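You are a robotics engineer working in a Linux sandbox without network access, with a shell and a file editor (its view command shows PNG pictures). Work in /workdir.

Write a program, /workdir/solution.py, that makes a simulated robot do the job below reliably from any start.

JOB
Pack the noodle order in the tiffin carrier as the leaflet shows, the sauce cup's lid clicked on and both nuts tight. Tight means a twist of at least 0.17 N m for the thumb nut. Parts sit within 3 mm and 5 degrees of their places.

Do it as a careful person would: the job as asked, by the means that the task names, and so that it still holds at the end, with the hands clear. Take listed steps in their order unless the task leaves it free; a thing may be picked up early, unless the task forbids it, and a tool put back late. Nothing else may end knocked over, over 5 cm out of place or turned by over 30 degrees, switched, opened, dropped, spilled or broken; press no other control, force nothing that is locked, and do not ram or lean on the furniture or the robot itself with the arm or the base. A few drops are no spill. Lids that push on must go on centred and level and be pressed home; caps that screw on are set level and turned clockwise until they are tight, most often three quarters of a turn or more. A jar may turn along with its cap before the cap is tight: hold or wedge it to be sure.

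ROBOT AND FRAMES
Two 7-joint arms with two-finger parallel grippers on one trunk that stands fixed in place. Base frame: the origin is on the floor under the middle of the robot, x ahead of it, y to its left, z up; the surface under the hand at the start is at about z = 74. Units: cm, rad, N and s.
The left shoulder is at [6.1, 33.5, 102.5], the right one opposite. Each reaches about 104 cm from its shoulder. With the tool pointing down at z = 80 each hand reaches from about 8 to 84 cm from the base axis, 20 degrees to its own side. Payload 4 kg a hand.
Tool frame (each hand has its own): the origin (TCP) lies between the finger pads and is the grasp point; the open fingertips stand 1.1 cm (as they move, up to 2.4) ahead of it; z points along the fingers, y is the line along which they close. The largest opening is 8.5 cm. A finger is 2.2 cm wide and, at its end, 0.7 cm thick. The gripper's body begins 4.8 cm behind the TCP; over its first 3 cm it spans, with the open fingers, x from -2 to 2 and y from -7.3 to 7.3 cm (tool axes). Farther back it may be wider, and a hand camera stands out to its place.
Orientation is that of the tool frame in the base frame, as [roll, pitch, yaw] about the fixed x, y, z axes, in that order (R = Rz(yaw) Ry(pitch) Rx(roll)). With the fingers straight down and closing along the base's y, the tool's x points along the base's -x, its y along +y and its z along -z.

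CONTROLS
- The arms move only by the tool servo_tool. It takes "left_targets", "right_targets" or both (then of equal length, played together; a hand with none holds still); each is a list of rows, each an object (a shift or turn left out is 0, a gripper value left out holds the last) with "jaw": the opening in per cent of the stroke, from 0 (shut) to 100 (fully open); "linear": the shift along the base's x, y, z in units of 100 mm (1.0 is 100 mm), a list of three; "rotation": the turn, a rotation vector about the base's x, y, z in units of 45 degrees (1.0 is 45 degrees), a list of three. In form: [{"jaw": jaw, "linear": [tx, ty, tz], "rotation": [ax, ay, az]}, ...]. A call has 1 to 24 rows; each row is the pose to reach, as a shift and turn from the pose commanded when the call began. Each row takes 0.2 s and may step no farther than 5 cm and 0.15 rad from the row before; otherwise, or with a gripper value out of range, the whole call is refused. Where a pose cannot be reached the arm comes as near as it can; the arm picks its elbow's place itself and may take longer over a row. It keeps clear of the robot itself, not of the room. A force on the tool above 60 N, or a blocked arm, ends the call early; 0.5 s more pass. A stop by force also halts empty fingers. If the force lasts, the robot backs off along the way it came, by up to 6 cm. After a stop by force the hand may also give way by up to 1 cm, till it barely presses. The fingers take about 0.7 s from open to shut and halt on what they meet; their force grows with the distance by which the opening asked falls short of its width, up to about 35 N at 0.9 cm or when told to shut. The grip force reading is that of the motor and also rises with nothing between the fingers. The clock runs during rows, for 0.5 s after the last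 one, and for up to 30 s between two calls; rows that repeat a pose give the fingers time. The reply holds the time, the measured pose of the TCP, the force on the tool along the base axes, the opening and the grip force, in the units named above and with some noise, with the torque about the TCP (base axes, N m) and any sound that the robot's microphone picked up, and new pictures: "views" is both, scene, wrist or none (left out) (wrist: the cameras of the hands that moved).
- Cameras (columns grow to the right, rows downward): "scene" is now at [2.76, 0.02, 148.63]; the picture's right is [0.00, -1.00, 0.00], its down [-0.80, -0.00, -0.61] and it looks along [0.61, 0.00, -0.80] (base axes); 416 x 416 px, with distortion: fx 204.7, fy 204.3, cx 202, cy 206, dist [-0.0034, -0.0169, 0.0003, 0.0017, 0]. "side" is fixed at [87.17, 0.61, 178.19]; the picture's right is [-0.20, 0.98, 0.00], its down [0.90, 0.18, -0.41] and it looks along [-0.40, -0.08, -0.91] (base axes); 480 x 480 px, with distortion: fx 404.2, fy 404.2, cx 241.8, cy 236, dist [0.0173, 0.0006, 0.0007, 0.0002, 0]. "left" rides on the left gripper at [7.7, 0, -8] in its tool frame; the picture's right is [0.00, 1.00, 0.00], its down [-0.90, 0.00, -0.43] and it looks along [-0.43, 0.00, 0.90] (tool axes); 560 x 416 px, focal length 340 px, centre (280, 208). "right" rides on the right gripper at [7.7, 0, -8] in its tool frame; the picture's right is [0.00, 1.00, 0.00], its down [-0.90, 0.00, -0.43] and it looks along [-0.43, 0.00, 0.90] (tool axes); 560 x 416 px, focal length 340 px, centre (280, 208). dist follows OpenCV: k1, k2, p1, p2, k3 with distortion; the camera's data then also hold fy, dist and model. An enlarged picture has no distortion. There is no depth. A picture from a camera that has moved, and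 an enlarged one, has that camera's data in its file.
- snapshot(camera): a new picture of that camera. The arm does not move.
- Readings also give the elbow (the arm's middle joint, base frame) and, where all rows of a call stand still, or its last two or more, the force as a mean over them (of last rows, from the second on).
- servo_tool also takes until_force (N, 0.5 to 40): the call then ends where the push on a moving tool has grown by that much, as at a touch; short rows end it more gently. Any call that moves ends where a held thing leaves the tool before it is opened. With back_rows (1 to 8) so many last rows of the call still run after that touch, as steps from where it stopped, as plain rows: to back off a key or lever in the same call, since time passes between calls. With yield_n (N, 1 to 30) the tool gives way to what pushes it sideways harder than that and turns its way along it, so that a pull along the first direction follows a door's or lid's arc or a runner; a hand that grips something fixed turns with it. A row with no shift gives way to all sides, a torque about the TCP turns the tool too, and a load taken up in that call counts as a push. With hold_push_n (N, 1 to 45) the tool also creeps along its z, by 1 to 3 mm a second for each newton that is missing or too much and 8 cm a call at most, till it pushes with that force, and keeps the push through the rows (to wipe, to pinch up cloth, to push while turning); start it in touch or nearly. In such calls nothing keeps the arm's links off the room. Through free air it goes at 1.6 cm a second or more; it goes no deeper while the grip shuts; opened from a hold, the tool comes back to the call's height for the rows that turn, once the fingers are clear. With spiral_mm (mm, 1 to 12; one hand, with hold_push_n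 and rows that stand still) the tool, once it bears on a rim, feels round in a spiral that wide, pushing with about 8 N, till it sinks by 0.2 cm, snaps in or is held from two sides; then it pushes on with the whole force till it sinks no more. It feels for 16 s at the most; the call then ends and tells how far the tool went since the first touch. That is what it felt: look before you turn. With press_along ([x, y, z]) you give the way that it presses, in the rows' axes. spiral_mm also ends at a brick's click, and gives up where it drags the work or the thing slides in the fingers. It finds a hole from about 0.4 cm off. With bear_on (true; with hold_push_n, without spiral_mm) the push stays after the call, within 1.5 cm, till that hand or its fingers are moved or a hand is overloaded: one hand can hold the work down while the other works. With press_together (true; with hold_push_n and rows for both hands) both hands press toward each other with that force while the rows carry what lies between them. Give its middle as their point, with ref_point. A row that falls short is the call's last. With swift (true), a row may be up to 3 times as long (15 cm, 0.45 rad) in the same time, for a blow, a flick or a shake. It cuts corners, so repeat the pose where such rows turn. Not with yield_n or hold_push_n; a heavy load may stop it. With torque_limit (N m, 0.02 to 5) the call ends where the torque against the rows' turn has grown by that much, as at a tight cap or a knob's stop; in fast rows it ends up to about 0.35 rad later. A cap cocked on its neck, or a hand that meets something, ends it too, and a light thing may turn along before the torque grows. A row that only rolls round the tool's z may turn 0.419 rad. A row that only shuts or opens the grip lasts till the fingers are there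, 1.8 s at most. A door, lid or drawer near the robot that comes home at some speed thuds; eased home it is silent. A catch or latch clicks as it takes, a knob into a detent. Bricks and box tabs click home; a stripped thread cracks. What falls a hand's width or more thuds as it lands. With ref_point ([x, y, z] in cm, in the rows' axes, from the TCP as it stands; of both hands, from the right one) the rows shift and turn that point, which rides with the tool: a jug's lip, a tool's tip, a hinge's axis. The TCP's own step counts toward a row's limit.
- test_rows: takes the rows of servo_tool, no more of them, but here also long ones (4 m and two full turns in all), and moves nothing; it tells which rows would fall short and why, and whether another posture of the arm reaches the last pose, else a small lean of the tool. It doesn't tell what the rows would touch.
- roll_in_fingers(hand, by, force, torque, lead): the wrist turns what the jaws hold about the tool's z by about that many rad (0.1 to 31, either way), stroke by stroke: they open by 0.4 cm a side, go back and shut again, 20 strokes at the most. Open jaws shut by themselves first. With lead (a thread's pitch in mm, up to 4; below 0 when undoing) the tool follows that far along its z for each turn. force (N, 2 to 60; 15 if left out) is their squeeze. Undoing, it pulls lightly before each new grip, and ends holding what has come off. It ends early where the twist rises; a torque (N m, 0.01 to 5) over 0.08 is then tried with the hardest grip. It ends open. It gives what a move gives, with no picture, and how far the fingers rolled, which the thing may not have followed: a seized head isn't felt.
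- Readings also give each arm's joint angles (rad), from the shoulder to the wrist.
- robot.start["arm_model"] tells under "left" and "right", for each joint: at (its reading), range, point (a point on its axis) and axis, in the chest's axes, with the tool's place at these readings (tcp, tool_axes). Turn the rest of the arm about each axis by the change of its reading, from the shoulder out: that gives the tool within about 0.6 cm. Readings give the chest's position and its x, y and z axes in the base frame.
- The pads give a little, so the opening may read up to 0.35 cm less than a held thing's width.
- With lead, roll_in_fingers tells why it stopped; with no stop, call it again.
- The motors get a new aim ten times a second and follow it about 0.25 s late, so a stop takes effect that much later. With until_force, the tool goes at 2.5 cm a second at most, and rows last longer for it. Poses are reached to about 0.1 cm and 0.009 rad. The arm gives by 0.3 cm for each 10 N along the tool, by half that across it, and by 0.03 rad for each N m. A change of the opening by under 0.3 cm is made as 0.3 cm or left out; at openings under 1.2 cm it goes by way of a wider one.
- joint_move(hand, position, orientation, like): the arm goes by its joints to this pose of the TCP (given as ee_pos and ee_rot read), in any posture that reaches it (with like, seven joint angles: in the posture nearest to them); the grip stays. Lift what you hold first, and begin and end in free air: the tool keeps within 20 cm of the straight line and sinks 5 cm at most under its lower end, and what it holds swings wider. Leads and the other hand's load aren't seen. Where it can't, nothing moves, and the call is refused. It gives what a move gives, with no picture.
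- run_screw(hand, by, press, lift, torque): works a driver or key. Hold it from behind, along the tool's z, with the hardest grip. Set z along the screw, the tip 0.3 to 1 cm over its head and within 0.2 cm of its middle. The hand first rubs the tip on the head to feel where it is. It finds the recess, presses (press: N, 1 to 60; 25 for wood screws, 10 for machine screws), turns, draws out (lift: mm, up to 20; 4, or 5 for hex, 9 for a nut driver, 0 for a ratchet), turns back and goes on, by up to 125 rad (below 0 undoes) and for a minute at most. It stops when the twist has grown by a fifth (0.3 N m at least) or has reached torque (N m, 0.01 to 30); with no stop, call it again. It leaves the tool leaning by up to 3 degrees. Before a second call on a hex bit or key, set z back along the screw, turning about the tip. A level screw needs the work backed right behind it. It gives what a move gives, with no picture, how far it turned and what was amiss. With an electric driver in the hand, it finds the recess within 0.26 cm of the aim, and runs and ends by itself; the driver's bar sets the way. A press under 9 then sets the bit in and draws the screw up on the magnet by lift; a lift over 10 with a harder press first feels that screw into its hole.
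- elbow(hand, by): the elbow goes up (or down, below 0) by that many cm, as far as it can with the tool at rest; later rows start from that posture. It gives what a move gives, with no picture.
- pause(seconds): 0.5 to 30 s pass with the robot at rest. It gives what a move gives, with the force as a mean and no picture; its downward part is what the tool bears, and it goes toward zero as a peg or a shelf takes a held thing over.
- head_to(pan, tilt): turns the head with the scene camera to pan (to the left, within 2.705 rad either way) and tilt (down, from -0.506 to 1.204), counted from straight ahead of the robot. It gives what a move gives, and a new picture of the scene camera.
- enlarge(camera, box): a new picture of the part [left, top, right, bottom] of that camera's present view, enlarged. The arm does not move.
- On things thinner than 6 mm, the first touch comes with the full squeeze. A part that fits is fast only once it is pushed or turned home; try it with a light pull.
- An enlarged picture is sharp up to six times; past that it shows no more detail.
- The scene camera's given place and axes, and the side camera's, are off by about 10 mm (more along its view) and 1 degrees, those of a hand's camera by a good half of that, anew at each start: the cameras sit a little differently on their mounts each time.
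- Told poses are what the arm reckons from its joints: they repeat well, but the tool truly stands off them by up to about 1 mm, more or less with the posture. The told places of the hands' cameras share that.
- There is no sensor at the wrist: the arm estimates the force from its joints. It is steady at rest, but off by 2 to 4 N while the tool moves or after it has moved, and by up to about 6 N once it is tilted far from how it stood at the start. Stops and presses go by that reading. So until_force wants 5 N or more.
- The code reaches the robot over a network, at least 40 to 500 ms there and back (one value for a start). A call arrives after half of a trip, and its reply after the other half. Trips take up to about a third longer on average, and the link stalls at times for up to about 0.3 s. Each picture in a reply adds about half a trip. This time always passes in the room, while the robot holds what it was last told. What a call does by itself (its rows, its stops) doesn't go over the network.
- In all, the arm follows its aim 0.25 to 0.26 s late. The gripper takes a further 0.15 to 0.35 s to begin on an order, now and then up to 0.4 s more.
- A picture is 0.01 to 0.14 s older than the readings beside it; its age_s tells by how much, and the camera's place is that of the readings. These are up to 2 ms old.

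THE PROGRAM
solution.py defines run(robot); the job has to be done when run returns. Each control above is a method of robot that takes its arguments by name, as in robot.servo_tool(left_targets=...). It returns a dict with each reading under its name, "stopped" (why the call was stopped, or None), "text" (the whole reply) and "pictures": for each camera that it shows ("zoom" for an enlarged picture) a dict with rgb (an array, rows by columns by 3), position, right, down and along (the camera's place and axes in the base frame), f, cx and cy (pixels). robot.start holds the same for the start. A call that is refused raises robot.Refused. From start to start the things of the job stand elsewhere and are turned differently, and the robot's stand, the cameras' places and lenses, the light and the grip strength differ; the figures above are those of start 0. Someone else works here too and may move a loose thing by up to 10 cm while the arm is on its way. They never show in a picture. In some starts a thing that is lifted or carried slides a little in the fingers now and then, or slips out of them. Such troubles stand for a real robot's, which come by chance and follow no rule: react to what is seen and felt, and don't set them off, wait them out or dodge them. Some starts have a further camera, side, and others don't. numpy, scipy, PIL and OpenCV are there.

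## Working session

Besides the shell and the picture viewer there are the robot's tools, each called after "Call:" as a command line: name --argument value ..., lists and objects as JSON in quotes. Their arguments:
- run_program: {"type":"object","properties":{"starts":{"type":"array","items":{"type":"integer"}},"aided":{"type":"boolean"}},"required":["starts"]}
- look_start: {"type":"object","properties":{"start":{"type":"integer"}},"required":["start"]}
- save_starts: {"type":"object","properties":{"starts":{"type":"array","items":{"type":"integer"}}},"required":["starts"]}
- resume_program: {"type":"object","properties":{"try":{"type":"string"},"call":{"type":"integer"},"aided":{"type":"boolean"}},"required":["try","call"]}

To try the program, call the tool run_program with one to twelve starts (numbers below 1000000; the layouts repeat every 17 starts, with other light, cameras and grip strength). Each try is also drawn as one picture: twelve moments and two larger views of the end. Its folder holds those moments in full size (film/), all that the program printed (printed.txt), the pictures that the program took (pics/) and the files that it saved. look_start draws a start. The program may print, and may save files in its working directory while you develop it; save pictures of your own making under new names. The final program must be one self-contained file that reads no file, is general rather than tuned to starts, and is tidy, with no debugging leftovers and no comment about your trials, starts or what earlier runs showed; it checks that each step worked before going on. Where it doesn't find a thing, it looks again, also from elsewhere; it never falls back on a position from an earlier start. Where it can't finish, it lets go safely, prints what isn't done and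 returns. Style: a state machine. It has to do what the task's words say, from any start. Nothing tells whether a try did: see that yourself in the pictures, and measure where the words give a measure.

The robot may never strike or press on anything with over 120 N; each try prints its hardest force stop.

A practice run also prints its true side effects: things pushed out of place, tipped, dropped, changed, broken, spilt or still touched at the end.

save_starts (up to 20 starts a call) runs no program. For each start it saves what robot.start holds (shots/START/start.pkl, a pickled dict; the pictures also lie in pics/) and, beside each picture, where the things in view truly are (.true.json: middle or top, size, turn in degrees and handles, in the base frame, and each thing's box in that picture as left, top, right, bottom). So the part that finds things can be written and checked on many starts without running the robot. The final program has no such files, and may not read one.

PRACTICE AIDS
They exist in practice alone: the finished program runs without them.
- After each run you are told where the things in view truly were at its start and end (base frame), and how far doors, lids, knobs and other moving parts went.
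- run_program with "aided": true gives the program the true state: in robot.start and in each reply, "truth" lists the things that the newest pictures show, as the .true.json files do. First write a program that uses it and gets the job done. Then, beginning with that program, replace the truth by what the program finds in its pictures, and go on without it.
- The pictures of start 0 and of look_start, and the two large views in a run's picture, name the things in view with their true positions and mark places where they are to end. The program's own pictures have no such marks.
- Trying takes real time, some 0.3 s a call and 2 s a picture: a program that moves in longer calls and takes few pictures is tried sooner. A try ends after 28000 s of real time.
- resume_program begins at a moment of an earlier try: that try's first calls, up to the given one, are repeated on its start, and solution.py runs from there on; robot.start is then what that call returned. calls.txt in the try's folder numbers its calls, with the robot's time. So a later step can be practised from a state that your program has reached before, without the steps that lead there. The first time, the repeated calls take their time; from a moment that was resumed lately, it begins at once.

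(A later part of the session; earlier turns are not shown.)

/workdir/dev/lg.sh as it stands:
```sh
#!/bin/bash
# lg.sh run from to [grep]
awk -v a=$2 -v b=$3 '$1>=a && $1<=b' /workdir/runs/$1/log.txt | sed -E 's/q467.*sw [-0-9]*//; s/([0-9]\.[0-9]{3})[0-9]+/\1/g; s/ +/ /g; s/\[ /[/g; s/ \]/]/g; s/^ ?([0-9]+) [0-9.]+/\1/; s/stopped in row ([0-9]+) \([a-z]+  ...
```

```bash
cd /workdir/dev; cat src/70_job.py
```

```text
# ---------------------------------------------------------------- the job

class State(enum.Enum):
    START = 'start'
    SURVEY = 'survey'
    CHOOSE = 'choose'
    FIND = 'find'
    CALIBRATE = 'calibrate'
    EXAMINE = 'examine'
    PLAN = 'plan_step'
    SIGHT = 'sight'
    TAKE = 'take'
    SET_DOWN = 'set_down'
    THREAD = 'thread'
    SET_IN = 'set_in'
    SET_ON = 'set_on'
    PRESS = 'press'
    CHECK = 'check'
    CORRECT = 'correct'
    TIGHTEN = 'tighten'
    RECOVER = 'recover'
    FINISH = 'finish'
    END = 'end'


class Lost(Setback):
    """A part is not where it was last seen."""

    def __init__(self, part):
        super().__init__('the %s is not where it was' % part.name)
        self.part = part


class Step:
    """A part goes on in some way, centred on its base or on the rod of one side, to lie at the height of its seat."""

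    def __init__(self, text, part, way, base, seat, side=0, drop=0.0):
        self.text, self.part, self.way, self.base = text, part, way, base
        self.seat, self.side, self.drop = TABLE + seat, side, drop
        self.done, self.rounds = False, 0
        self.looks = 0           # how often the part may yet be looked for in its place
        self.failures = []       # the arms and poses with which this step has gone wrong
        self.flaw = None         # what is amiss with it and can't be helped


def leaflet_steps(scene):
    frame, (green, yellow, red) = scene.frame, scene.tins
    low, middle, top = BASE_TOP + TIN_PITCH * np.arange(3)
    return [Step('stand the frame within reach', frame, State.SET_DOWN, frame, 0),
            Step('green tin on the rods', green, State.THREAD, frame, low),
            Step('skewer in the green tin', scene.skewer, State.SET_IN, green, low + TIN_FLOOR, drop=0.52),
            Step('yellow tin on the rods', yellow, State.THREAD, frame, middle),
            Step('noodle nest in the yellow tin', scene.nest, State.SET_IN, yellow, middle + TIN_FLOOR),
            Step('red tin on the rods', red, State.THREAD, frame, top),
            Step('sauce cup in the red tin', scene.cup, State.SET_IN, red, top + TIN_FLOOR),
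            Step('cup lid on the cup', scene.cap, State.SET_IN, scene.cup, top + TIN_FLOOR + 2.2),
            Step('cup lid clicked on', scene.cap, State.PRESS, red, top + TIN_FLOOR + 2.1),
            Step('tiffin lid on the red tin', scene.lid, State.SET_IN, red, LID_SEAT),
            Step('handle on the rods', scene.handle, State.THREAD, frame, HANDLE_SEAT),
            Step('nut on the left rod', scene.nuts[0], State.SET_ON, frame, NUT_START, 1),
            Step('nut on the right rod', scene.nuts[1], State.SET_ON, frame, NUT_START, -1),
            Step('left nut tight', scene.nuts[0], State.TIGHTEN, frame, NUT_SEAT, 1),
            Step('right nut tight', scene.nuts[1], State.TIGHTEN, frame, NUT_SEAT, -1)]


HIGH = TABLE + 32        # the height of the TCP at which the hands clear everything on the table
SURVEY = {'left': ((40, 38, -45), (63, 38, -35), (58, 14, -40), (38, 14, -55)),
          'right': ((40, -46, 45), (65, -46, 30), (62, -22, 45), (38, -22, 55))}
DITHER = [vec(0, 0, 0)] * 2 + [0.14 * heading(angle) for angle in np.radians((90, 270, 0, 180))]
SNUG, TIGHT = 0.14, 0.24         # the torques, in N m, at which the first nut waits for the other, and both end
NUT_GRIP = NUT_SEAT + 0.4        # the height of the fingertips on a nut
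SWING = 0.8              # how far the fingers turn to either side on a nut, clear of the handle's grip
FREE_RUN, LONGEST_RUN = 4.9 * TURN, 8 * TURN         # how far a nut turns before it can bear, and at the most
LEAD = 0.7 * TURN        # how far one nut may get ahead of the other without tipping the tins
SETTLING = 0.45 * TURN   # how far one nut may turn without slackening the other
ROUNDS = 12              # how often a step is begun before it is given up


def over_nut(place, tips, yaw=0.0):
    """The pose of a hand upright over a nut, with its fingertips so high above the table."""
    return tool_pose(vec(*place[:2], TABLE + tips + tips_ahead(HOLDS[NUT].width)), yaw)


class Job:
    """The state machine. Each state is a method that gives the next state."""

    def __init__(self, robot):
        self.arms = [Arm(robot, 'left'), Arm(robot, 'right')]
        self.scene = Scene()
        self.steps = leaflet_steps(self.scene)
        self.step = self.plan = None
        self.held = None         # the pose of the planned part in the tool's axes, while it is in the hand
        self.snug = False        # whether a nut bears on the handle
        self.survey_views = []

    def run(self):
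        state, setbacks, bumps = State.START, 0, 0
        while state is not State.END:
            _TAG[0] = state.name + ' ' + (self.step.part.name if self.step else '')  #D
            dbg('==', _TAG[0])  #D
            try:
                state = getattr(self, state.value)()
                if state is State.CHOOSE:
                    setbacks = 0
            except (Setback, ValueError) as setback:
                print('%s: %s' % (state.name, setback))
                dbg('SETBACK', setback, '' if isinstance(setback, Setback) else 'CRASH ' + __import__('traceback').format_exc())  #D
                self.note(setback)
                setbacks, bumps = setbacks + 1, bumps + isinstance(setback, Bump)
                state = State.RECOVER if setbacks < 5 and bumps < 4 else State.FINISH

    def note(self, setback):
        """Keeps in mind what has to be done otherwise after this setback."""
        plan = self.plan
        if plan and plan.part is self.step.part:
            self.step.failures += [(plan.arm, pose @ plan.grip.pose) for pose in (plan.start, plan.target)]
        if isinstance(setback, Lost):
            self.scene.lose(setback.part)
        if isinstance(setback, Bump):
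            self.scene.lost = [part for part in self.scene.parts if not part.packed]

    # ---- getting about

    def other(self, arm):
        return self.arms[1 - self.arms.index(arm)]

    def travel(self, arm, goal, jaw=None, floor=ENTRY):
        load = self.plan.part if self.held is not None and arm is self.plan.arm else None
        body = Body(max(arm.opening, jaw or 0), load and load.shape, self.held)
        arm.follow(route(arm, goal, body, self.scene.points(load), floor), jaw)
        arm.raise_elbow()

    def park(self, arm, floor=ENTRY):
        spot = tool_pose((40, arm.sign * 42, HIGH), -arm.sign * rad(45))
        if norm(arm.pose.p - spot.p) > 3:
            kept = tool_pose(spot.p, yaw_and_lean(arm.pose)[0])
            handy = arm.margin(kept) > 3 and abs(arm.wound_yaw(kept) - arm.yaw_now()) < 1
            self.travel(arm, kept if handy else spot, floor=floor)
        arm.untangle()

    def go(self, arm, goal, jaw=None, floor=ENTRY):
        """Takes an arm to the goal, the other one out of its way."""
        self.park(self.other(arm))
        self.travel(arm, goal, jaw, floor)

    def clear_hands(self):
        """Opens both hands a little, and only then takes them away."""
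        for arm in self.arms:
            if arm.opening < STROKE - 1 and arm.pose.p[2] < HIGH - 1:
                arm.grip(max(arm.opening + 0.9, HOLDS[self.step.part.shape].narrow if self.step else 0))
        for arm in self.arms:
            self.park(arm)

    def circle(self, arm, target, distances):
        """Takes the camera to one viewpoint after another, each on a new side of the target."""
        sides = []

        def merit(option):
            pose, awkwardness = option
            return 3 * min([abs(wrap(pose.yaw - yaw)) for yaw in sides] + [1.2]) - awkwardness
        for distance in distances:
            options = viewpoints(arm, target, distance, self.scene.points())
            if options:
                self.go(arm, max(options, key=merit)[0], STROKE)
                sides.append(arm.pose.yaw)
                yield

    def place(self):
        """Where the present step's part belongs."""
        step, frame = self.step, self.scene.frame.pose
        middle = frame((self.scene.rod(step.side) * ROD_X, 0, 0)) if step.side else step.base.pose.p
        return upright(middle, frame.yaw).at_height(step.seat)

    def aim(self):
        """The planned pose of the part at its place, as that was last seen."""
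        place, planned = self.place(), self.plan.target
        yaw = planned.yaw if self.plan.part.shape.round else planned.yaw + wrap(place.yaw - planned.yaw, math.pi)
        return upright(place.p, yaw)

    def load(self):
        return self.plan.arm.pose @ self.held

    # ---- looking

    def match(self, shape, pose, slack, *views, frame=None):
        """Finds a thing of this shape near the pose in close views, or gives None."""
        jobs, best, least = shape.jobs(views), None, 0.45
        middle = NEST_TOP / 2 * UP
        if shape is NEST and slack[2]:       # it may lie aslant, but only its middle counts
            slack, frame = vec(*slack[:3], 0.15, 0.15, 0), Pose(pose(middle), (frame or pose).R)
        for leeway in (vec(*slack), 3 * vec(*slack)):
            blurs = np.geomspace(max(0.15, 0.4 * leeway[0]), 0.08, 5)
            found = search(jobs, pose, leeway, blurs, frame or pose)[0]
            found, share = fit(jobs, found, leeway, (0.15, 0.1, 0.06, 0.04), frame or found)
            dbg('   match %.2f' % share, found, 'moved', found.p - pose.p, np.degrees(rotvec_of(found.R @ pose.R.T)))  #D
            if share > least:
                best, least = found, share + 0.1
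            if least > 0.85:
                break
        return pose.moved(best(middle) - pose(middle)) if best and shape is NEST else best

    def sight_carrier(self, arm):
        scene = self.scene
        pose = self.match(scene.carrier_shape(), scene.frame.pose, (0.4, 0.4, 0, 0, 0, 0.04), arm.snapshot())
        _truth(scene.frame, scene.frame.pose.up(9))  #D
        if pose is None:
            raise Lost(scene.frame)
        scene.move_carrier(pose)

    def sight_tips(self, arm, sides):
        frame = self.scene.frame.pose
        free = min(1.5, ROD_TOP + TABLE - self.step.seat - 0.1 if self.step.side else 1.5)
        jobs = [(partial(tip_outline, side=s, length=free),
                 arm.zoom(frame([(s * ROD_X, 0, ROD_TOP), (s * ROD_X, 0, ROD_TOP - 2)]), 25)) for s in sides]
        pose, share = fit(jobs, frame, (0.2, 0.2, 0, 0, 0, 0.02 * (len(sides) - 1)), (0.2, 0.15, 0.1, 0.05, 0.03))
        dbg('   tips %.2f' % share, pose, 'moved', pose.p - frame.p, '%.2f' % math.degrees(wrap(pose.yaw - frame.yaw)))  #D
        if share < 0.4:
            raise Lost(self.scene.frame)
        self.scene.move_carrier(pose)

    def sight_nut(self, arm, tips, yaw):
        """Measures the nut before and after the open hand swings about it to this yaw."""
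        nut = self.step.part
        before = arm.zoom(nut.points(), 30)
        arm.follow(arm.path([over_nut(nut.pose.p, tips, yaw)]), HOLDS[NUT].narrow)
        pose = self.match(NUT, nut.pose, (0.15, 0.15, 0.06, 0, 0, 0), before, arm.zoom(nut.points(), 30))
        _truth(nut)  #D
        if pose is None:
            raise Lost(self.scene.frame)
        self.scene.swing_carrier(self.scene.rod(self.step.side), pose.p)
        nut.pose = pose

    def steady_carrier(self, arm, side):
        """Stands the open fingers round the nut of one side, so that the carrier can't turn."""
        frame, rod, opening = self.scene.frame.pose, self.scene.rod(side), HOLDS[NUT].narrow
        nut = frame((rod * ROD_X, 0, self.scene.nuts[side < 0].pose.p[2] - frame.p[2]))
        fork = frame @ Grip((rod * ROD_X, 0, NUT_GRIP), opening, math.pi * (rod > 0), -0.5).pose
        self.travel(arm, fork.up(3), opening)
        seen = self.match(NUT, Pose(nut), (0.3, 0.3, 0, 0, 0, 0), arm.zoom(NUT.skin + nut, 40))
        if seen is None:
            raise Lost(self.scene.frame)
        fork = fork.moved(seen.p - nut)
        arm.move(fork.up(3))
        if arm.lower(fork.p) > 0.25:
            raise Setback('the fingers do not get round the other nut')

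    def look_down(self, aside=0.0):
        """Holds the open hand over the place as it will hold the part there."""
        arm = self.plan.arm
        pose = self.aim().at_height(ENTRY) @ self.plan.grip.pose
        self.go(arm, max((pose.moved(s * aside * pose.R[:, 1]) for s in SIDES), key=arm.margin), STROKE)

    def inspect_load(self):
        """Looks how the part lies in the hand."""
        plan, before = self.plan, self.load()
        arm, axis = plan.arm, before.R[:, 2]
        along = unit(np.cross(arm.pose.R[:, 1], axis))
        hinge = Pose(before((0, 0, plan.grip.pose.p[2] - 1.6)), np.c_[along, np.cross(axis, along), axis])
        view = arm.zoom(before(plan.part.shape.skin), 35)
        pose = self.match(plan.part.shape, before, plan.hold.play, view, frame=hinge)
        _truth(plan.part, before)  #D
        if pose is None:
            raise Setback('the %s does not lie in the hand as it should' % plan.part.name)
        ray, shift = unit(before.p - view.camera.p), pose.p - before.p
        if plan.part.shape.blend or norm(np.cross(ray, shift)) < 0.1 and norm(shift) < 0.35:
            weights = ray * vec(1, 1, 0.4)   # one view tells little of the distance, and a part mostly slides down
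            pose = pose.moved(-ray * (weights @ shift) / (weights @ ray))
        self.held = arm.pose.inv() @ pose

    def watch_carrier(self):
        """Makes sure, with the part in hand, that the carrier is still where it was sighted."""
        scene, plan = self.scene, self.plan
        view = plan.arm.snapshot().cover(plan.part.shape.hull, self.load())
        jobs = [(scene.carrier_shape().outline, view)]
        if sum(len(trace.points) for trace in traces_of(jobs, scene.frame.pose, 0.1)) > 20:
            pose, share = fit(jobs, scene.frame.pose, (0.2, 0.2, 0, 0, 0, 0.01), (0.25, 0.15, 0.08, 0.05))
            dbg('   guard %.2f' % share, pose.p - scene.frame.pose.p, sum(len(trace.points) for trace in traces_of(jobs, pose, 0.1)))  #D
            if share < 0.25 or norm(pose.p - scene.frame.pose.p) > 0.45:
                raise Lost(scene.frame)

    # ---- handling

    def bring_over(self):
        """Carries the part over its place. Gives the pose in which it is to be let go."""
        plan, aim = self.plan, self.aim().up(self.step.drop)
        self.go(plan.arm, aim.at_height(ENTRY) @ self.held.inv())
        self.inspect_load()
        self.watch_carrier()
        if self.step.drop:
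            aim = aim.up(max(0.0, (aim @ plan.grip.pose).p[2] - (aim @ self.held.inv()).p[2]))
        tool = aim @ self.held.inv()
        askew = norm(rotvec_of(self.held.R @ plan.grip.pose.R))
        dbg('   aim', aim, 'askew %.3f gap %.2f' % (askew, Body(plan.hold.narrow).gap(tool, self.scene.points(plan.part))))  #D
        if askew > 0.25 or Body(plan.hold.narrow).gap(tool, self.scene.points(plan.part)) < 0:
            raise Setback('the %s has slid too far in the fingers' % plan.part.name)
        return aim
< truncated lines 299-424 >
...ints(), 40) for _ in self.circle(arm, middle, (24, 24, 24))]
        pose = self.match(shape, part.pose, 0.6 * shape.loose, *views, frame=Pose(middle, part.pose.R))
        _truth(part)  #D
        if pose is None:
            self.scene.phantoms.append(Part('', shape, part.pose))
            raise Lost(part)
        if pose.tilt < 0.06 and not shape.blend:
            pose = upright(pose.p, pose.yaw).at_height(TABLE if pose.p[2] < TABLE + 0.3 else pose.p[2])
        part.pose, part.astray = pose, False
        return State.PLAN

    def plan_step(self):
        step, scene = self.step, self.scene
        if step.part is scene.frame:
            stations = Stations(self.arms, scene)
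            step.done = stations.suits()
            if step.done:
                return State.CHOOSE
            self.plan = stations.plan(step.failures)
        else:
            planner = Planner(self.arms, scene, step.part, step.failures)
            if step.part.shape is FALLEN:
                drag = Planner(self.arms, scene, step.part, step.failures, BY_THE_GRIP)
                self.plan = planner.stand_up(self.place()) or drag.relay(drag.holders, self.place())
            else:
                self.plan = planner.pack(self.place().up(step.drop), step.part.pose.p[2] < TABLE + 1.2)
        if self.plan is None:
            print('no way is free to carry the %s' % step.part.name)
            step.rounds += 2
            return State.SURVEY
        dbg('   plan', self.plan.arm.side, 'packs' * self.plan.packs, self.plan.start, '->', self.plan.target, 'lean %.0f' % math.degrees(math.pi - self.plan.grip.pose.tilt), self.plan.opening)  #D
        step.part.pose = self.plan.start
        return State.SIGHT if self.plan.packs else State.TAKE

    def sight(self):
        """Measures the place with the same camera, and from the same side, that will see the part go there."""
        step, arm, scene = self.step, self.plan.arm, self.scene
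        self.look_down(5.0 if step.part is scene.handle else 0.0)
        self.sight_carrier(arm)
        if step.base is scene.frame:
            self.sight_tips(arm, [scene.rod(step.side)] if step.side else SIDES)
        else:
            base = step.base
            pose = self.match(base.shape, base.pose, (0.3, 0.3, 0, 0, 0, 0.01), arm.zoom(base.points(), 20))
            _truth(base)  #D
            if pose is None:
                raise Lost(scene.frame)
            base.pose = pose
        return State.TAKE

    def take(self):
        plan = self.plan
        arm, part, hold = plan.arm, plan.part, plan.hold
        rise = hover_height(part.shape, plan.grip, plan.opening)

        def hover():
            return part.pose @ plan.grip.pose.up(rise)
        self.go(arm, hover(), plan.opening)
        view = arm.zoom(part.points(), 30)
        pose = self.match(part.shape, part.pose, part.shape.slack, view)
        _truth(part)  #D
        if pose is None:
            raise Lost(part)
        if part.shape.blend and part.pose.p[2] < TABLE + 1.2:        # a food lies on the table or on the board
            ray = pose.p - view.camera.p
            pose = pose.moved(ray * (np.clip(pose.p[2], TABLE, TABLE + BOARD_TOP) - pose.p[2]) / ray[2])
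        moved = np.linalg.norm(pose(part.shape.skin) - part.points(), axis=1).max()
        part.pose = plan.start = pose
        if moved > 1.2:
            return State.CHOOSE
        arm.move(hover())
        if arm.lower((pose @ plan.grip.pose).p, 8, pose.R[:, 2]) > 0.25:
            raise Lost(part)
        if not hold.close(arm):
            raise Lost(part)
        landing = (pose @ plan.grip.pose).inv()(arm.pose.p)
        self.held, part.packed = plan.grip.pose.inv().moved(-landing * vec(1, 0, 1)), False
        arm.move(arm.pose.up(2), step=1.0)
        if not hold.fits(arm):
            raise Setback('the %s has not come along' % part.name)
        return self.step.way if plan.packs else State.SET_DOWN

    def set_down(self):
        plan = self.plan
        floor = TABLE + 8 if plan.part.shape in (FRAME, FALLEN) else ENTRY
        self.go(plan.arm, plan.target.up(2) @ self.held.inv(), floor=floor)
        if self.lower_load(plan.target, plan.target.p[2] - 0.3) > plan.target.p[2] + 1.2:
            print('the %s has come down on something' % plan.part.name)
            self.scene.lose(plan.part)
        self.let_go(plan.target)
        if plan.part is self.scene.frame:
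            self.scene.lose(plan.part)
        elif plan.target.tilt > 1:
            plan.part.shape, plan.part.pose = HANDLE, plan.target @ LYING
        return State.CHOOSE

    def thread(self):
        """Slips a part's two holes over the rods and lets it down to its seat."""
        plan, aim = self.plan, self.bring_over()
        level = EAR_TOP if plan.part.shape is TIN else BAR_TOP
        holes, flush = [(s * ROD_X, 0, level) for s in SIDES], TABLE + ROD_TOP - level

        def sink(pose, height):
            """Lowers the part. Gives how far it stays short of the height and how far it has slid in the fingers."""
            before = self.held(holes)
            self.lower_load(pose, height, level)
            self.inspect_load()
            dbg('   slid', np.linalg.norm(self.held(holes) - before, axis=1))  #D
            return (self.load()(holes)[:, 2].max() - level - height,
                    np.linalg.norm(self.held(holes) - before, axis=1).max())
        for shift in DITHER:
            poise = aim.moved(shift).at_height(flush + 1.3)
            plan.arm.move(poise @ self.held.inv())
            self.inspect_load()
            if norm(rotvec_of(self.load().R @ poise.R.T)) > 0.01:
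                plan.arm.move(poise @ self.held.inv())
            if max(sink(poise, flush - 0.4)) < 0.3:
                break
        else:
            raise Setback('the %s does not go onto the rods' % plan.part.name)
        above = min(flush - 0.4, aim.p[2] + 1.2)
        self.lower_load(aim.moved(shift / 2), above, level)
        for shift in DITHER:
            if sink(aim.moved(shift / 2), aim.p[2] - 0.15)[0] < 0.45:
                return self.leave_in_place()
            plan.arm.move(aim.at_height(above) @ self.held.inv(), step=0.4)
        raise Setback('the %s is stuck above its seat' % plan.part.name)

    def set_in(self):
        plan, aim = self.plan, self.bring_over()
        plan.arm.sounds.clear()
        plan.arm.move(*(aim.at_height(z) @ self.held.inv() for z in (ENTRY, aim.p[2] + 2.5)), step=3.0)
        if self.lower_load(aim, aim.p[2] - (0 if self.step.drop else 0.15)) > aim.p[2] + 0.45:
            raise Setback('the %s does not go down to its seat' % plan.part.name)
        return self.leave_in_place()

    def press(self):
        """Pushes the cup's lid home with shut fingertips, harder each time, until it clicks."""
        arm, cap = self.plan.arm, self.scene.cap
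        touch = cap.pose @ Grip((0, 0, CAP_TOP), 0).pose
        self.go(arm, touch.at_height(ENTRY + 2.4), 0)
        arm.move(touch.up(0.6), step=3.0)
        for force in (12, 16, 22, 28):
            arm.play([arm.pose.up(-depth) for depth in np.arange(1, 13) * 0.17], until_force=force)
            arm.move(touch.up(0.4))
            if any('snap' in sound or 'click' in sound for sound in arm.sounds):
                self.step.looks = 2
                return State.CHECK
        self.unpack(cap)
        raise Setback('the cup lid does not click')

    def set_on(self):
        """Sets a nut on its rod, down to where the thread begins."""
        aim, tip = self.bring_over(), TABLE + ROD_TOP
        for shift in DITHER[1:]:
            poise = aim.moved(shift).at_height(tip + 0.7)
            self.plan.arm.move(poise @ self.held.inv())
            if self.lower_load(poise, aim.p[2] - 0.05) < tip - 0.25:
                return self.leave_in_place()
        raise Setback('the nut does not go onto its rod')

    def check(self):
        """Looks whether the part lies in its place."""
        step, arm = self.step, self.plan.arm
        part, base, loose = step.part, step.base, step.way in (State.SET_IN, State.PRESS)
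        self.look_down(0.0 if step.looks == 2 else 3.0)
        step.looks -= 1
        if not loose:
            slack = (0.15, 0.15, 0.2, 0.005, 0.02, 0.01)
        else:
            slack = (0.6, 0.6, 0 if part.shape.blend else 0.05, 0, 0, 0 if part.shape.round else 0.1)
        points = self.aim()(part.shape.skin)
        view = arm.zoom(np.vstack([points, base.points()]) if base.shape is TIN else points, 25)
        pose = self.match(part.shape, self.aim(), slack, view)
        _truth(part, self.aim())  #D
        if pose is None:
            if not step.looks:
                self.unpack(part)
                self.scene.lose(part)
            raise Lost(self.scene.frame)
        part.pose, part.packed, part.astray, step.looks = pose, True, False, 0
        if base.shape is TIN:
            jobs = [(tin_outline, view.cover(part.shape.hull, pose))]
            base.pose = fit(jobs, base.pose, (0.1, 0.1, 0, 0, 0, 0.005), (0.15, 0.08, 0.04))[0]
        error = self.aim().inv() @ pose
        dbg('   ERROR', part.name, error, 'base', base.pose)  #D
        _truth(base, base.pose.up(5))  #D
        if part.shape is not NUT and (abs(error.p[2]) > 0.45 or error.tilt > 0.05):
            self.unpack(part)
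            raise Setback('the %s does not lie flat on its seat' % part.name)
        off = loose * max(norm(error.p[:2]) / 0.3, abs(error.yaw) / rad(5))
        step.flaw = 'it lies off its place' if off > 1 else None
        if off > 0.55 and step.rounds < ROUNDS - 2:
            step.rounds += 2
            return State.CORRECT
        step.done = True
        return State.CHOOSE

    def correct(self):
        """Takes the part again where it lies in its tin, and shifts it to its place."""
        plan, step = self.plan, self.step
        arm, part, points, body = plan.arm, plan.part, self.scene.points(plan.part), Body(plan.hold.narrow)
        inwards = (self.aim().p - part.pose.p) * vec(1, 1, 0)
        options = []
        for spin in ALL_ROUND if part.shape.round else [0.0]:
            for inset in (0.0, 0.7):
                grip = upright((0, 0, step.drop), spin) @ plan.grip.pose
                along = grip.R[:, 0] * np.sign(inwards @ part.pose.R @ grip.R[:, 0])
                tool, goal = (pose @ grip.moved(inset * along) for pose in (part.pose, self.aim()))
                room = min(body.gap(tool, points), body.gap(goal, points))
                if room > -0.1 and min(arm.margin(tool), arm.margin(tool.at_height(arm.pose.p[2]))) > 0.5:
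                    options.append((min(room, 0.3) - 0.1 * abs(wrap(spin)) - 0.2 * inset, tool, goal))
        if not options:
            step.done = True
            return State.CHOOSE
        _, tool, goal = max(options, key=lambda option: option[0])
        self.go(arm, tool.at_height(arm.pose.p[2]), plan.hold.narrow)
        step.looks = 2
        arm.move(tool.up(3), step=3.0)
        if arm.lower(tool.p) < 0.25 and plan.hold.close(arm):
            arm.move(goal.up(0.3 * (not step.drop)), step=0.3)
            arm.lower(goal.p)
        return self.leave_in_place()

    def tighten(self):
        """Screws a nut down, stroke by stroke, while the other hand steadies the carrier."""
        step, scene, nut = self.step, self.scene, self.step.part
        turner, holder = self.arms[::step.side]
        other = self.steps[-2:][step.side > 0]
        hold, place = HOLDS[NUT], self.place().p
        across = max((scene.frame.pose.yaw + flip for flip in EITHER_WAY),
                     key=lambda yaw: min(turner.margin(over_nut(place, 19, yaw + s * SWING)) for s in SIDES))
        self.go(turner, over_nut(place, 20.7, across), STROKE)
        self.sight_carrier(turner)
        nut.pose = self.place().at_height(nut.pose.p[2])
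        self.sight_nut(turner, 20.7, across - SWING)
        self.steady_carrier(holder, -step.side)
        if turner.lower(over_nut(nut.pose.p, NUT_GRIP).p) > 0.25:
            raise Setback('the fingers do not get round the nut')
        limit = LONGEST_RUN if other.done else np.clip(other.part.screwed + LEAD, FREE_RUN, LONGEST_RUN)
        before, halts, torque = nut.screwed, 0, TIGHT
        while halts < (2 if nut.screwed > FREE_RUN - LEAD else 4) and (halts or nut.screwed < limit):
            self.sight_nut(turner, NUT_GRIP, across + SWING)
            turner.grip(hold.width + 0.4, hold.width, 0, at=over_nut(nut.pose.p, NUT_GRIP, across + SWING))
            if not hold.fits(turner):
                raise Setback('the fingers have missed the nut')
            torque = TIGHT if self.snug or nut.screwed < FREE_RUN else SNUG
            turn, firm = turner.twist(2 * SWING - 0.05, THREAD_PITCH, torque)
            nut.screwed, halts = nut.screwed + turn, halts + 1 if firm else 0
            dbg('   screwed %.0f' % math.degrees(nut.screwed), halts, '%.3f' % nut.pose.p[2])  #D
        for arm in (turner, holder):
            arm.move(arm.pose.up(2.5))
        self.park(holder)
        _truth(nut)  #D
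        _truth(scene.frame, scene.frame.pose.up(9))  #D
        self.snug = self.snug or halts > 0
        step.done = halts > 0 and torque == TIGHT or nut.screwed >= LONGEST_RUN
        other.done = other.done and nut.screwed - before < SETTLING
        if nut.pose.p[2] > step.seat + 0.35:
            step.flaw = 'it has not gone down to its seat'
        else:
            step.flaw = 'it could not be felt to hold' if step.done and not halts else None
        return State.CHOOSE

    def recover(self):
        """Puts down what is in the hand, and clears the hands."""
        plan = self.plan
        for arm in self.arms:
            arm.call('pause', seconds=0.5)
        if self.held is not None:
            if plan.packs and norm(self.load().p - self.aim().p) < 0.3:
                return self.leave_in_place()
            if plan.hold.fits(plan.arm):
                plan.target = plan.start
                return State.SET_DOWN
            plan.part.pose, self.held = upright(self.load().at_height(TABLE).p), None
            if plan.packs and norm((plan.part.pose.p - self.place().p)[:2]) < 4:
                self.step.looks = 1
            else:
                self.scene.lose(plan.part)
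        self.clear_hands()
        return State.CHOOSE

    def finish(self):
        try:
            if self.held is not None:
                self.plan.arm.lower(self.plan.arm.pose.p - (self.load().p[2] - TABLE) * UP)
                self.held = None
            self.clear_hands()
        except (Setback, ValueError) as setback:
            print('The hands may not be clear: %s' % setback)
        _final(self)  #D
        undone = [step.text + (' (%s)' % step.flaw if step.flaw else '') for step in self.steps
                  if step.flaw or not step.done]
        print('Not done: ' + '; '.join(undone) if undone else 'The order is packed and both nuts are tight.')
        return State.END


def run(robot):
    Job(robot).run()
```

```bash
cd /workdir/dev; grep -n "== TIGHTEN\|SETBACK\|FINAL" ../runs/044_start99/log.txt | cut -c1-200 | tail -40; ls ../runs/044_start99; tail -5 ../runs/044_start99/printed.txt
```

```text
607: 336  544.2 == TIGHTEN first nut wall 1348
778: 451  836.9 == TIGHTEN second nut wall 1988
966: 582 1177.1 == TIGHTEN first nut wall 3071
1013: 612 1252.7 == TIGHTEN first nut wall 3308
1049: 635 1305.1 == TIGHTEN second nut wall 3454
1114: 680 1423.7 == TIGHTEN first nut wall 3824
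1156: 709 1491.9 FINAL skewer 0.2 -0.1 z75.5 | nest 0.0 0.2 z80.3 | cup 0.0 0.0 z85.1 | lid 0.0 0.0 z87.3 | lid -0.1 -0.1 z88.9 t1 | handle -0.1 -0.1 z89.8 t1 | yaw 0 | nuts [92.1, 91.9] [1929, 2428]
calls.txt
film
film.png
log.txt
pics
printed.txt
solution.py
states.pkl
views.pkl
The order is packed and both nuts are tight.
```

```bash
cd /workdir/dev; sed -n 296,428p src/70_job.py
```

```text
        if askew > 0.25 or Body(plan.hold.narrow).gap(tool, self.scene.points(plan.part)) < 0:
            raise Setback('the %s has slid too far in the fingers' % plan.part.name)
        return aim

    def lower_load(self, aim, height, level=0.0, force=6):
        """Lowers the part to the height, its middle at this level over the aim's. Gives the height that it reaches."""
        arm = self.plan.arm
        arm.lower(arm.pose.p + aim.at_height(height)(level * UP) - self.load()(level * UP), force)
        dbg('   load at', self.load(), 'wanted %.2f' % height)  #D
        return self.load().p[2]

    def unpack(self, part):
        """Notes that all the steps of this part have to be done again."""
        part.packed, part.screwed = False, 0.0
        for step in self.steps:
            step.done = step.done and step.part is not part

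    def let_go(self, pose):
        """Opens the hand round a part that rests at this pose, and lifts it clear."""
        plan = self.plan
        plan.arm.grip(plan.hold.narrow)
        plan.part.pose, self.held = pose, None
        plan.arm.move(plan.arm.pose.up(hover_height(plan.part.shape, plan.grip, plan.hold.narrow)))

    def leave_in_place(self):
        self.step.part.packed, self.step.looks = True, 2
        self.let_go(self.aim())
        return State.CHECK

    # ---- the states

    def start(self):
        for arm in self.arms:
            self.park(arm, HIGH - 2)
        return State.SURVEY

    def survey(self):
        """Looks over the whole table, and once more from other places if something is missing."""
        scene, views = self.scene, []
        loose = [part for part in scene.parts if not part.packed]
        for arm in self.arms:
            if arm.pad_jobs is None:
                arm.measure_pads()
        for shift, swing in ((vec(0, 0, 0), 0), (vec(-5, 5, 0), -25), (vec(-2, -5, 0), 25)):
            for arm in self.arms:
                for x, y, yaw in SURVEY[arm.side]:
                    self.go(arm, tool_pose(vec(x, y, HIGH) + shift, rad(yaw + swing)), STROKE)
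                    views.append((arm, arm.snapshot()))
            for part in loose:
                if part is not scene.frame:
                    part.pose = None
            missing = scene.recognise(loose, [view for _, view in views])
            if not missing:
                break
            scene.phantoms = []
        self.survey_views = [(arm, view) for arm, view in views if not arm.calibrated]
        scene.lost = [scene.frame] if scene.frame in missing else []
        self.steps[0].done = scene.tins[0].packed
        if self.step and (scene.lost or self.step.part in missing):
            self.step.rounds += 3
        return State.CHOOSE

    def choose(self):
        """Takes the first open step; of the nuts, the one that lags behind."""
        _dump(self)  #D
        undone = [step for step in self.steps if not step.done]
        self.step = step = min(undone, key=lambda step: step.part.screwed, default=None)
        if step is None or step.rounds >= ROUNDS:
            return State.FINISH
        step.rounds += 1
        if self.scene.lost or step.part.pose is None or self.scene.frame.pose is None:
            return State.FIND
        if not all(arm.calibrated for arm in self.arms):
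            return State.CALIBRATE
        if step.looks:
            return State.CHECK
        if step.part.astray:
            return State.EXAMINE
        return step.way if step.way in (State.PRESS, State.TIGHTEN) else State.PLAN

    def find(self):
        """Looks for a lost part round its last place, else all over the table."""
        scene = self.scene
        if not 0 < len(scene.lost) < 3 or any(part.pose is None for part in scene.lost):
            return State.SURVEY
        part = scene.frame if scene.frame in scene.lost else scene.lost[0]
        place, span = part.pose.at_height(TABLE).p, vec(14, 14, 0)
        for arm in sorted(self.arms, key=lambda arm: norm(place - arm.shoulder)):
            views = []
            for _ in self.circle(arm, place + part.shape.height / 2 * UP, (33, 33, 36)):
                views.append(arm.snapshot())
                if len(views) > 1 and not scene.recognise([part], views, place - span, place + span):
                    self.steps[0].done = scene.tins[0].packed or self.steps[0].done and part is not scene.frame
                    return State.CHOOSE
            if views:
                break
        return State.SURVEY

    def calibrate(self):
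        """Settles how each camera sits on its hand, from views of a tin."""
        scene = self.scene
        for arm in self.arms[::-1]:
            tins = [tin for tin in scene.tins if tin.pose is not None]
            if not tins:
                return State.FIND
            if arm.calibrated:
                continue
            tin = min(tins, key=lambda tin: norm(tin.pose.p - arm.shoulder))
            jobs = [(tin_outline, arm.zoom(tin.points(), 20)) for _ in self.circle(arm, tin.pose(5 * UP), (22, 30) * 2)]
            pose = search(jobs, tin.pose, (0.6, 0.6, 0, 0, 0, 0.07), (0.4, 0.3, 0.2))[0]
            mount, pose = refined_mount(arm.mount, arm.pad_jobs, jobs, pose)
            shares = [support(traces_of([job], pose, 0.05)) for job in jobs]
            dbg('   mount', mount.p - CAMERA.p, 1000 * rotvec_of(mount.R @ CAMERA.R.T), 'change', mount.p - arm.mount.p, 1000 * rotvec_of(mount.R @ arm.mount.R.T), np.array(shares), pose)  #D
            _truth(tin)  #D
            if len(shares) < 2 or min(shares) < 0.45:
                raise Lost(tin)
            arm.mount, arm.calibrated, tin.pose = mount, True, pose
        for arm, view in self.survey_views:
            view.mount = arm.mount
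        scene.refine([view for _, view in self.survey_views])
        self.survey_views = []
        return State.CHOOSE

    def examine(self):
        """Looks closely from three sides how a part that went astray has come to lie."""
        part = self.step.part
        shape, middle = part.shape, part.pose(part.shape.hull[0, :3])
        arm = min(self.arms, key=lambda arm: norm(middle - arm.shoulder))
        views = [arm.zoom(part.points(), 40) for _ in self.circle(arm, middle, (24, 24, 24))]
        pose = self.match(shape, part.pose, 0.6 * shape.loose, *views, frame=Pose(middle, part.pose.R))
        _truth(part)  #D
        if pose is None:
            self.scene.phantoms.append(Part('', shape, part.pose))
```

```bash
cd /workdir/dev; W=230 ./lg.sh 044_start99 560 709 'roll_|screwed|TRUTH|==|SETB' | head -120
```

```text
562 TRUTH thumb nut [62.6, -0.8, 92.8] -110.0 0 [92.1, 93.5]
562 TRUTH thumb nut [60.3, -14.2, 92.8] 45.0 0 [92.1, 93.5]
564 r roll_ [60.18 -14.13 94.88] yaw -142.8 F [-0.64 -0.66 0.69] op 3.55 0.2 fingers rolled: 1.553 | strokes: 2
564 screwed 1776 0 92.087
567 TRUTH thumb nut [62.6, -0.8, 92.8] -110.0 0 [92.1, 93.5]
567 TRUTH thumb nut [60.2, -14.2, 92.8] -43.0 0 [92.1, 93.5]
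569 r roll_ [60.24 -14.1 94.81] yaw -142.8 F [0.59 0.27 0.43] op 3.55 0.0 fingers rolled: 1.553 | strokes: 2
569 screwed 1864 0 92.066
572 TRUTH thumb nut [62.6, -0.8, 92.8] -110.0 0 [92.1, 93.5]
572 TRUTH thumb nut [60.2, -14.2, 92.8] -132.0 0 [92.1, 93.5]
574 r roll_ [60.19 -14.11 94.87] yaw -142.9 F [0.15 0.36 1.53] op 3.51 0.1 fingers rolled: 1.553 | strokes: 2
574 screwed 1953 0 92.048
577 TRUTH thumb nut [62.6, -0.8, 92.8] -110.0 0 [92.1, 93.5]
577 TRUTH thumb nut [60.2, -14.2, 92.7] 140.0 0 [92.0, 93.4]
579 r roll_ [60.19 -14.13 94.83] yaw -143.2 F [0.49 -0.58 0.67] op 3.55 0.2 fingers rolled: 1.553 | strokes: 2
579 screwed 2042 0 92.025
582 TRUTH thumb nut [62.6, -0.8, 92.8] -110.0 0 [92.1, 93.5]
582 TRUTH thumb nut [60.3, -14.2, 92.7] 51.0 0 [92.0, 93.4]
582 TRUTH tiffin frame [61.4, -7.5, 83.6] -100.0 0 [74.0, 93.3]
582 == TIGHTEN first nut
586 TRUTH tiffin frame [61.4, -7.5, 83.6] -100.0 0 [74.0, 93.3]
589 TRUTH thumb nut [62.6, -0.8, 92.8] -110.0 0 [92.1, 93.5]
589 TRUTH thumb nut [60.3, -14.2, 92.7] 51.0 0 [92.0, 93.4]
597 TRUTH thumb nut [62.6, -0.8, 92.8] -110.0 0 [92.1, 93.5]
597 TRUTH thumb nut [60.3, -14.2, 92.7] 51.0 0 [92.0, 93.4]
599 l roll_ [62.54 -0.8 94.84] yaw 37.1 F [0.72 -0.78 0.71] op 3.55 0.0 fingers rolled: 1.553 | strokes: 2
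599 screwed 1865 0 92.100
602 TRUTH thumb nut [62.6, -0.8, 92.8] 161.0 0 [92.1, 93.5]
602 TRUTH thumb nut [60.3, -14.2, 92.7] 51.0 0 [92.0, 93.4]
604 l roll_ [62.58 -0.76 94.96] yaw 90.1 F [0.66 0.72 0.67] op 3.47 0.0 fingers rolled: 0.384 | strokes: 2 | stopped: the twist at the wrist rose to the torque asked for
604 screwed 1901 1 92.097
607 TRUTH thumb nut [62.6, -0.8, 92.8] 124.0 0 [92.1, 93.5]
607 TRUTH thumb nut [60.3, -14.2, 92.7] 51.0 0 [92.0, 93.4]
609 l roll_ [62.59 -0.8 94.86] yaw 125.3 F [2.08 0.91 1.95] op 3.47 0.1 fingers rolled: 0.035 | strokes: 2 | stopped: the twist at the wrist rose to the torque asked for
609 screwed 1902 2 92.090
612 TRUTH thumb nut [62.6, -0.8, 92.8] 123.0 0 [92.1, 93.5]
612 TRUTH thumb nut [60.3, -14.2, 92.7] 51.0 0 [92.0, 93.4]
612 TRUTH tiffin frame [61.4, -7.5, 83.6] -100.0 0 [74.0, 93.3]
612 == TIGHTEN first nut
614 TRUTH tiffin frame [61.4, -7.5, 83.6] -100.0 0 [74.0, 93.3]
617 TRUTH thumb nut [62.6, -0.8, 92.8] 123.0 0 [92.1, 93.5]
617 TRUTH thumb nut [60.3, -14.2, 92.7] 51.0 0 [92.0, 93.4]
625 TRUTH thumb nut [62.6, -0.8, 92.8] 123.0 0 [92.1, 93.5]
625 TRUTH thumb nut [60.3, -14.2, 92.7] 51.0 0 [92.0, 93.4]
627 l roll_ [62.59 -0.79 94.88] yaw 116.7 F [1.38 -1.72 0.64] op 3.47 0.0 fingers rolled: 0.035 | strokes: 2 | stopped: the twist at the wrist rose to the torque asked for
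627 screwed 1911 1 92.057
630 TRUTH thumb nut [62.6, -0.8, 92.8] 115.0 0 [92.1, 93.5]
630 TRUTH thumb nut [60.3, -14.2, 92.7] 51.0 0 [92.0, 93.4]
632 l roll_ [62.54 -0.69 94.79] yaw 119.5 F [1.2 -1.33 1.37] op 3.59 0.1 fingers rolled: 0.035 | strokes: 2 | stopped: the twist at the wrist rose to the torque asked for
632 screwed 1917 2 91.983
635 TRUTH thumb nut [62.6, -0.8, 92.8] 118.0 0 [92.1, 93.5]
635 TRUTH thumb nut [60.3, -14.2, 92.7] 51.0 0 [92.0, 93.4]
635 TRUTH tiffin frame [61.4, -7.5, 83.6] -100.0 0 [74.0, 93.3]
635 == TIGHTEN second nut
639 TRUTH tiffin frame [61.4, -7.5, 83.6] -100.0 0 [74.0, 93.3]
642 TRUTH thumb nut [62.6, -0.8, 92.8] 118.0 0 [92.1, 93.5]
642 TRUTH thumb nut [60.3, -14.2, 92.7] 51.0 0 [92.0, 93.4]
650 TRUTH thumb nut [62.6, -0.8, 92.8] 118.0 0 [92.1, 93.5]
650 TRUTH thumb nut [60.3, -14.2, 92.7] 51.0 0 [92.0, 93.4]
652 r roll_ [60.24 -14.14 94.81] yaw -142.1 F [0.84 0.9 -0.23] op 3.51 0.1 fingers rolled: 1.553 | strokes: 2
652 screwed 2130 0 92.000
655 TRUTH thumb nut [62.6, -0.8, 92.8] 118.0 0 [92.1, 93.5]
655 TRUTH thumb nut [60.2, -14.2, 92.7] -37.0 0 [92.0, 93.4]
657 r roll_ [60.27 -14.13 94.85] yaw -142.2 F [0.6 -0.44 0.38] op 3.59 0.1 fingers rolled: 1.553 | strokes: 2
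657 screwed 2219 0 91.982
660 TRUTH thumb nut [62.6, -0.8, 92.8] 119.0 0 [92.1, 93.5]
660 TRUTH thumb nut [60.2, -14.2, 92.7] -126.0 0 [92.0, 93.4]
662 r roll_ [60.18 -14.2 94.86] yaw -142.1 F [-0.09 1.12 0.98] op 3.47 0.1 fingers rolled: 1.553 | strokes: 2
662 screwed 2308 0 91.944
665 TRUTH thumb nut [62.6, -0.8, 92.8] 119.0 0 [92.1, 93.5]
665 TRUTH thumb nut [60.2, -14.2, 92.6] 145.0 0 [91.9, 93.3]
667 r roll_ [60.16 -14.19 94.85] yaw -142.1 F [1.81 0.27 1.83] op 3.59 0.0 fingers rolled: 1.553 | strokes: 2
667 screwed 2397 0 91.929
670 TRUTH thumb nut [62.6, -0.8, 92.8] 120.0 0 [92.1, 93.5]
670 TRUTH thumb nut [60.2, -14.2, 92.6] 57.0 0 [91.9, 93.3]
672 r roll_ [60.2 -14.22 94.82] yaw -66.9 F [0.18 -0.45 -0.99] op 3.47 0.2 fingers rolled: 0.035 | strokes: 2 | stopped: the twist at the wrist rose to the torque asked for
672 screwed 2410 1 91.917
675 TRUTH thumb nut [62.6, -0.9, 92.8] 120.0 0 [92.1, 93.5]
675 TRUTH thumb nut [60.2, -14.2, 92.6] 42.0 0 [91.9, 93.3]
677 r roll_ [60.18 -14.13 94.9] yaw -70.9 F [1.7 0.45 0.91] op 3.59 0.1 fingers rolled: 0.035 | strokes: 2 | stopped: the twist at the wrist rose to the torque asked for
677 screwed 2428 2 91.880
680 TRUTH thumb nut [62.6, -0.9, 92.8] 121.0 0 [92.1, 93.5]
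680 TRUTH thumb nut [60.2, -14.2, 92.6] 36.0 0 [91.9, 93.3]
680 TRUTH tiffin frame [61.4, -7.5, 83.6] -100.0 0 [74.0, 93.3]
680 == TIGHTEN first nut
684 TRUTH tiffin frame [61.4, -7.5, 83.6] -100.0 0 [74.0, 93.3]
687 TRUTH thumb nut [62.6, -0.9, 92.8] 121.0 0 [92.1, 93.5]
687 TRUTH thumb nut [60.2, -14.2, 92.6] 36.0 0 [91.9, 93.3]
696 TRUTH thumb nut [62.6, -0.9, 92.8] 121.0 0 [92.1, 93.5]
696 TRUTH thumb nut [60.2, -14.2, 92.6] 36.0 0 [91.9, 93.3]
698 l roll_ [62.6 -0.83 94.85] yaw 120.7 F [0.81 -1.17 1.17] op 3.47 0.2 fingers rolled: 0.035 | strokes: 2 | stopped: the twist at the wrist rose to the torque asked for
698 screwed 1923 1 92.116
701 TRUTH thumb nut [62.6, -0.9, 92.8] 120.0 0 [92.1, 93.5]
701 TRUTH thumb nut [60.1, -14.2, 92.6] 38.0 0 [91.9, 93.3]
703 l roll_ [62.59 -0.85 94.82] yaw 120.4 F [-0.04 -2.32 1.39] op 3.47 0.2 fingers rolled: 0.035 | strokes: 2 | stopped: the twist at the wrist rose to the torque asked for
703 screwed 1929 2 92.021
706 TRUTH thumb nut [62.6, -0.9, 92.8] 120.0 0 [92.1, 93.5]
706 TRUTH thumb nut [60.0, -14.2, 92.6] 41.0 0 [91.9, 93.3]
706 TRUTH tiffin frame [61.3, -7.5, 83.6] -101.0 0 [74.0, 93.3]
706 == FINISH
```

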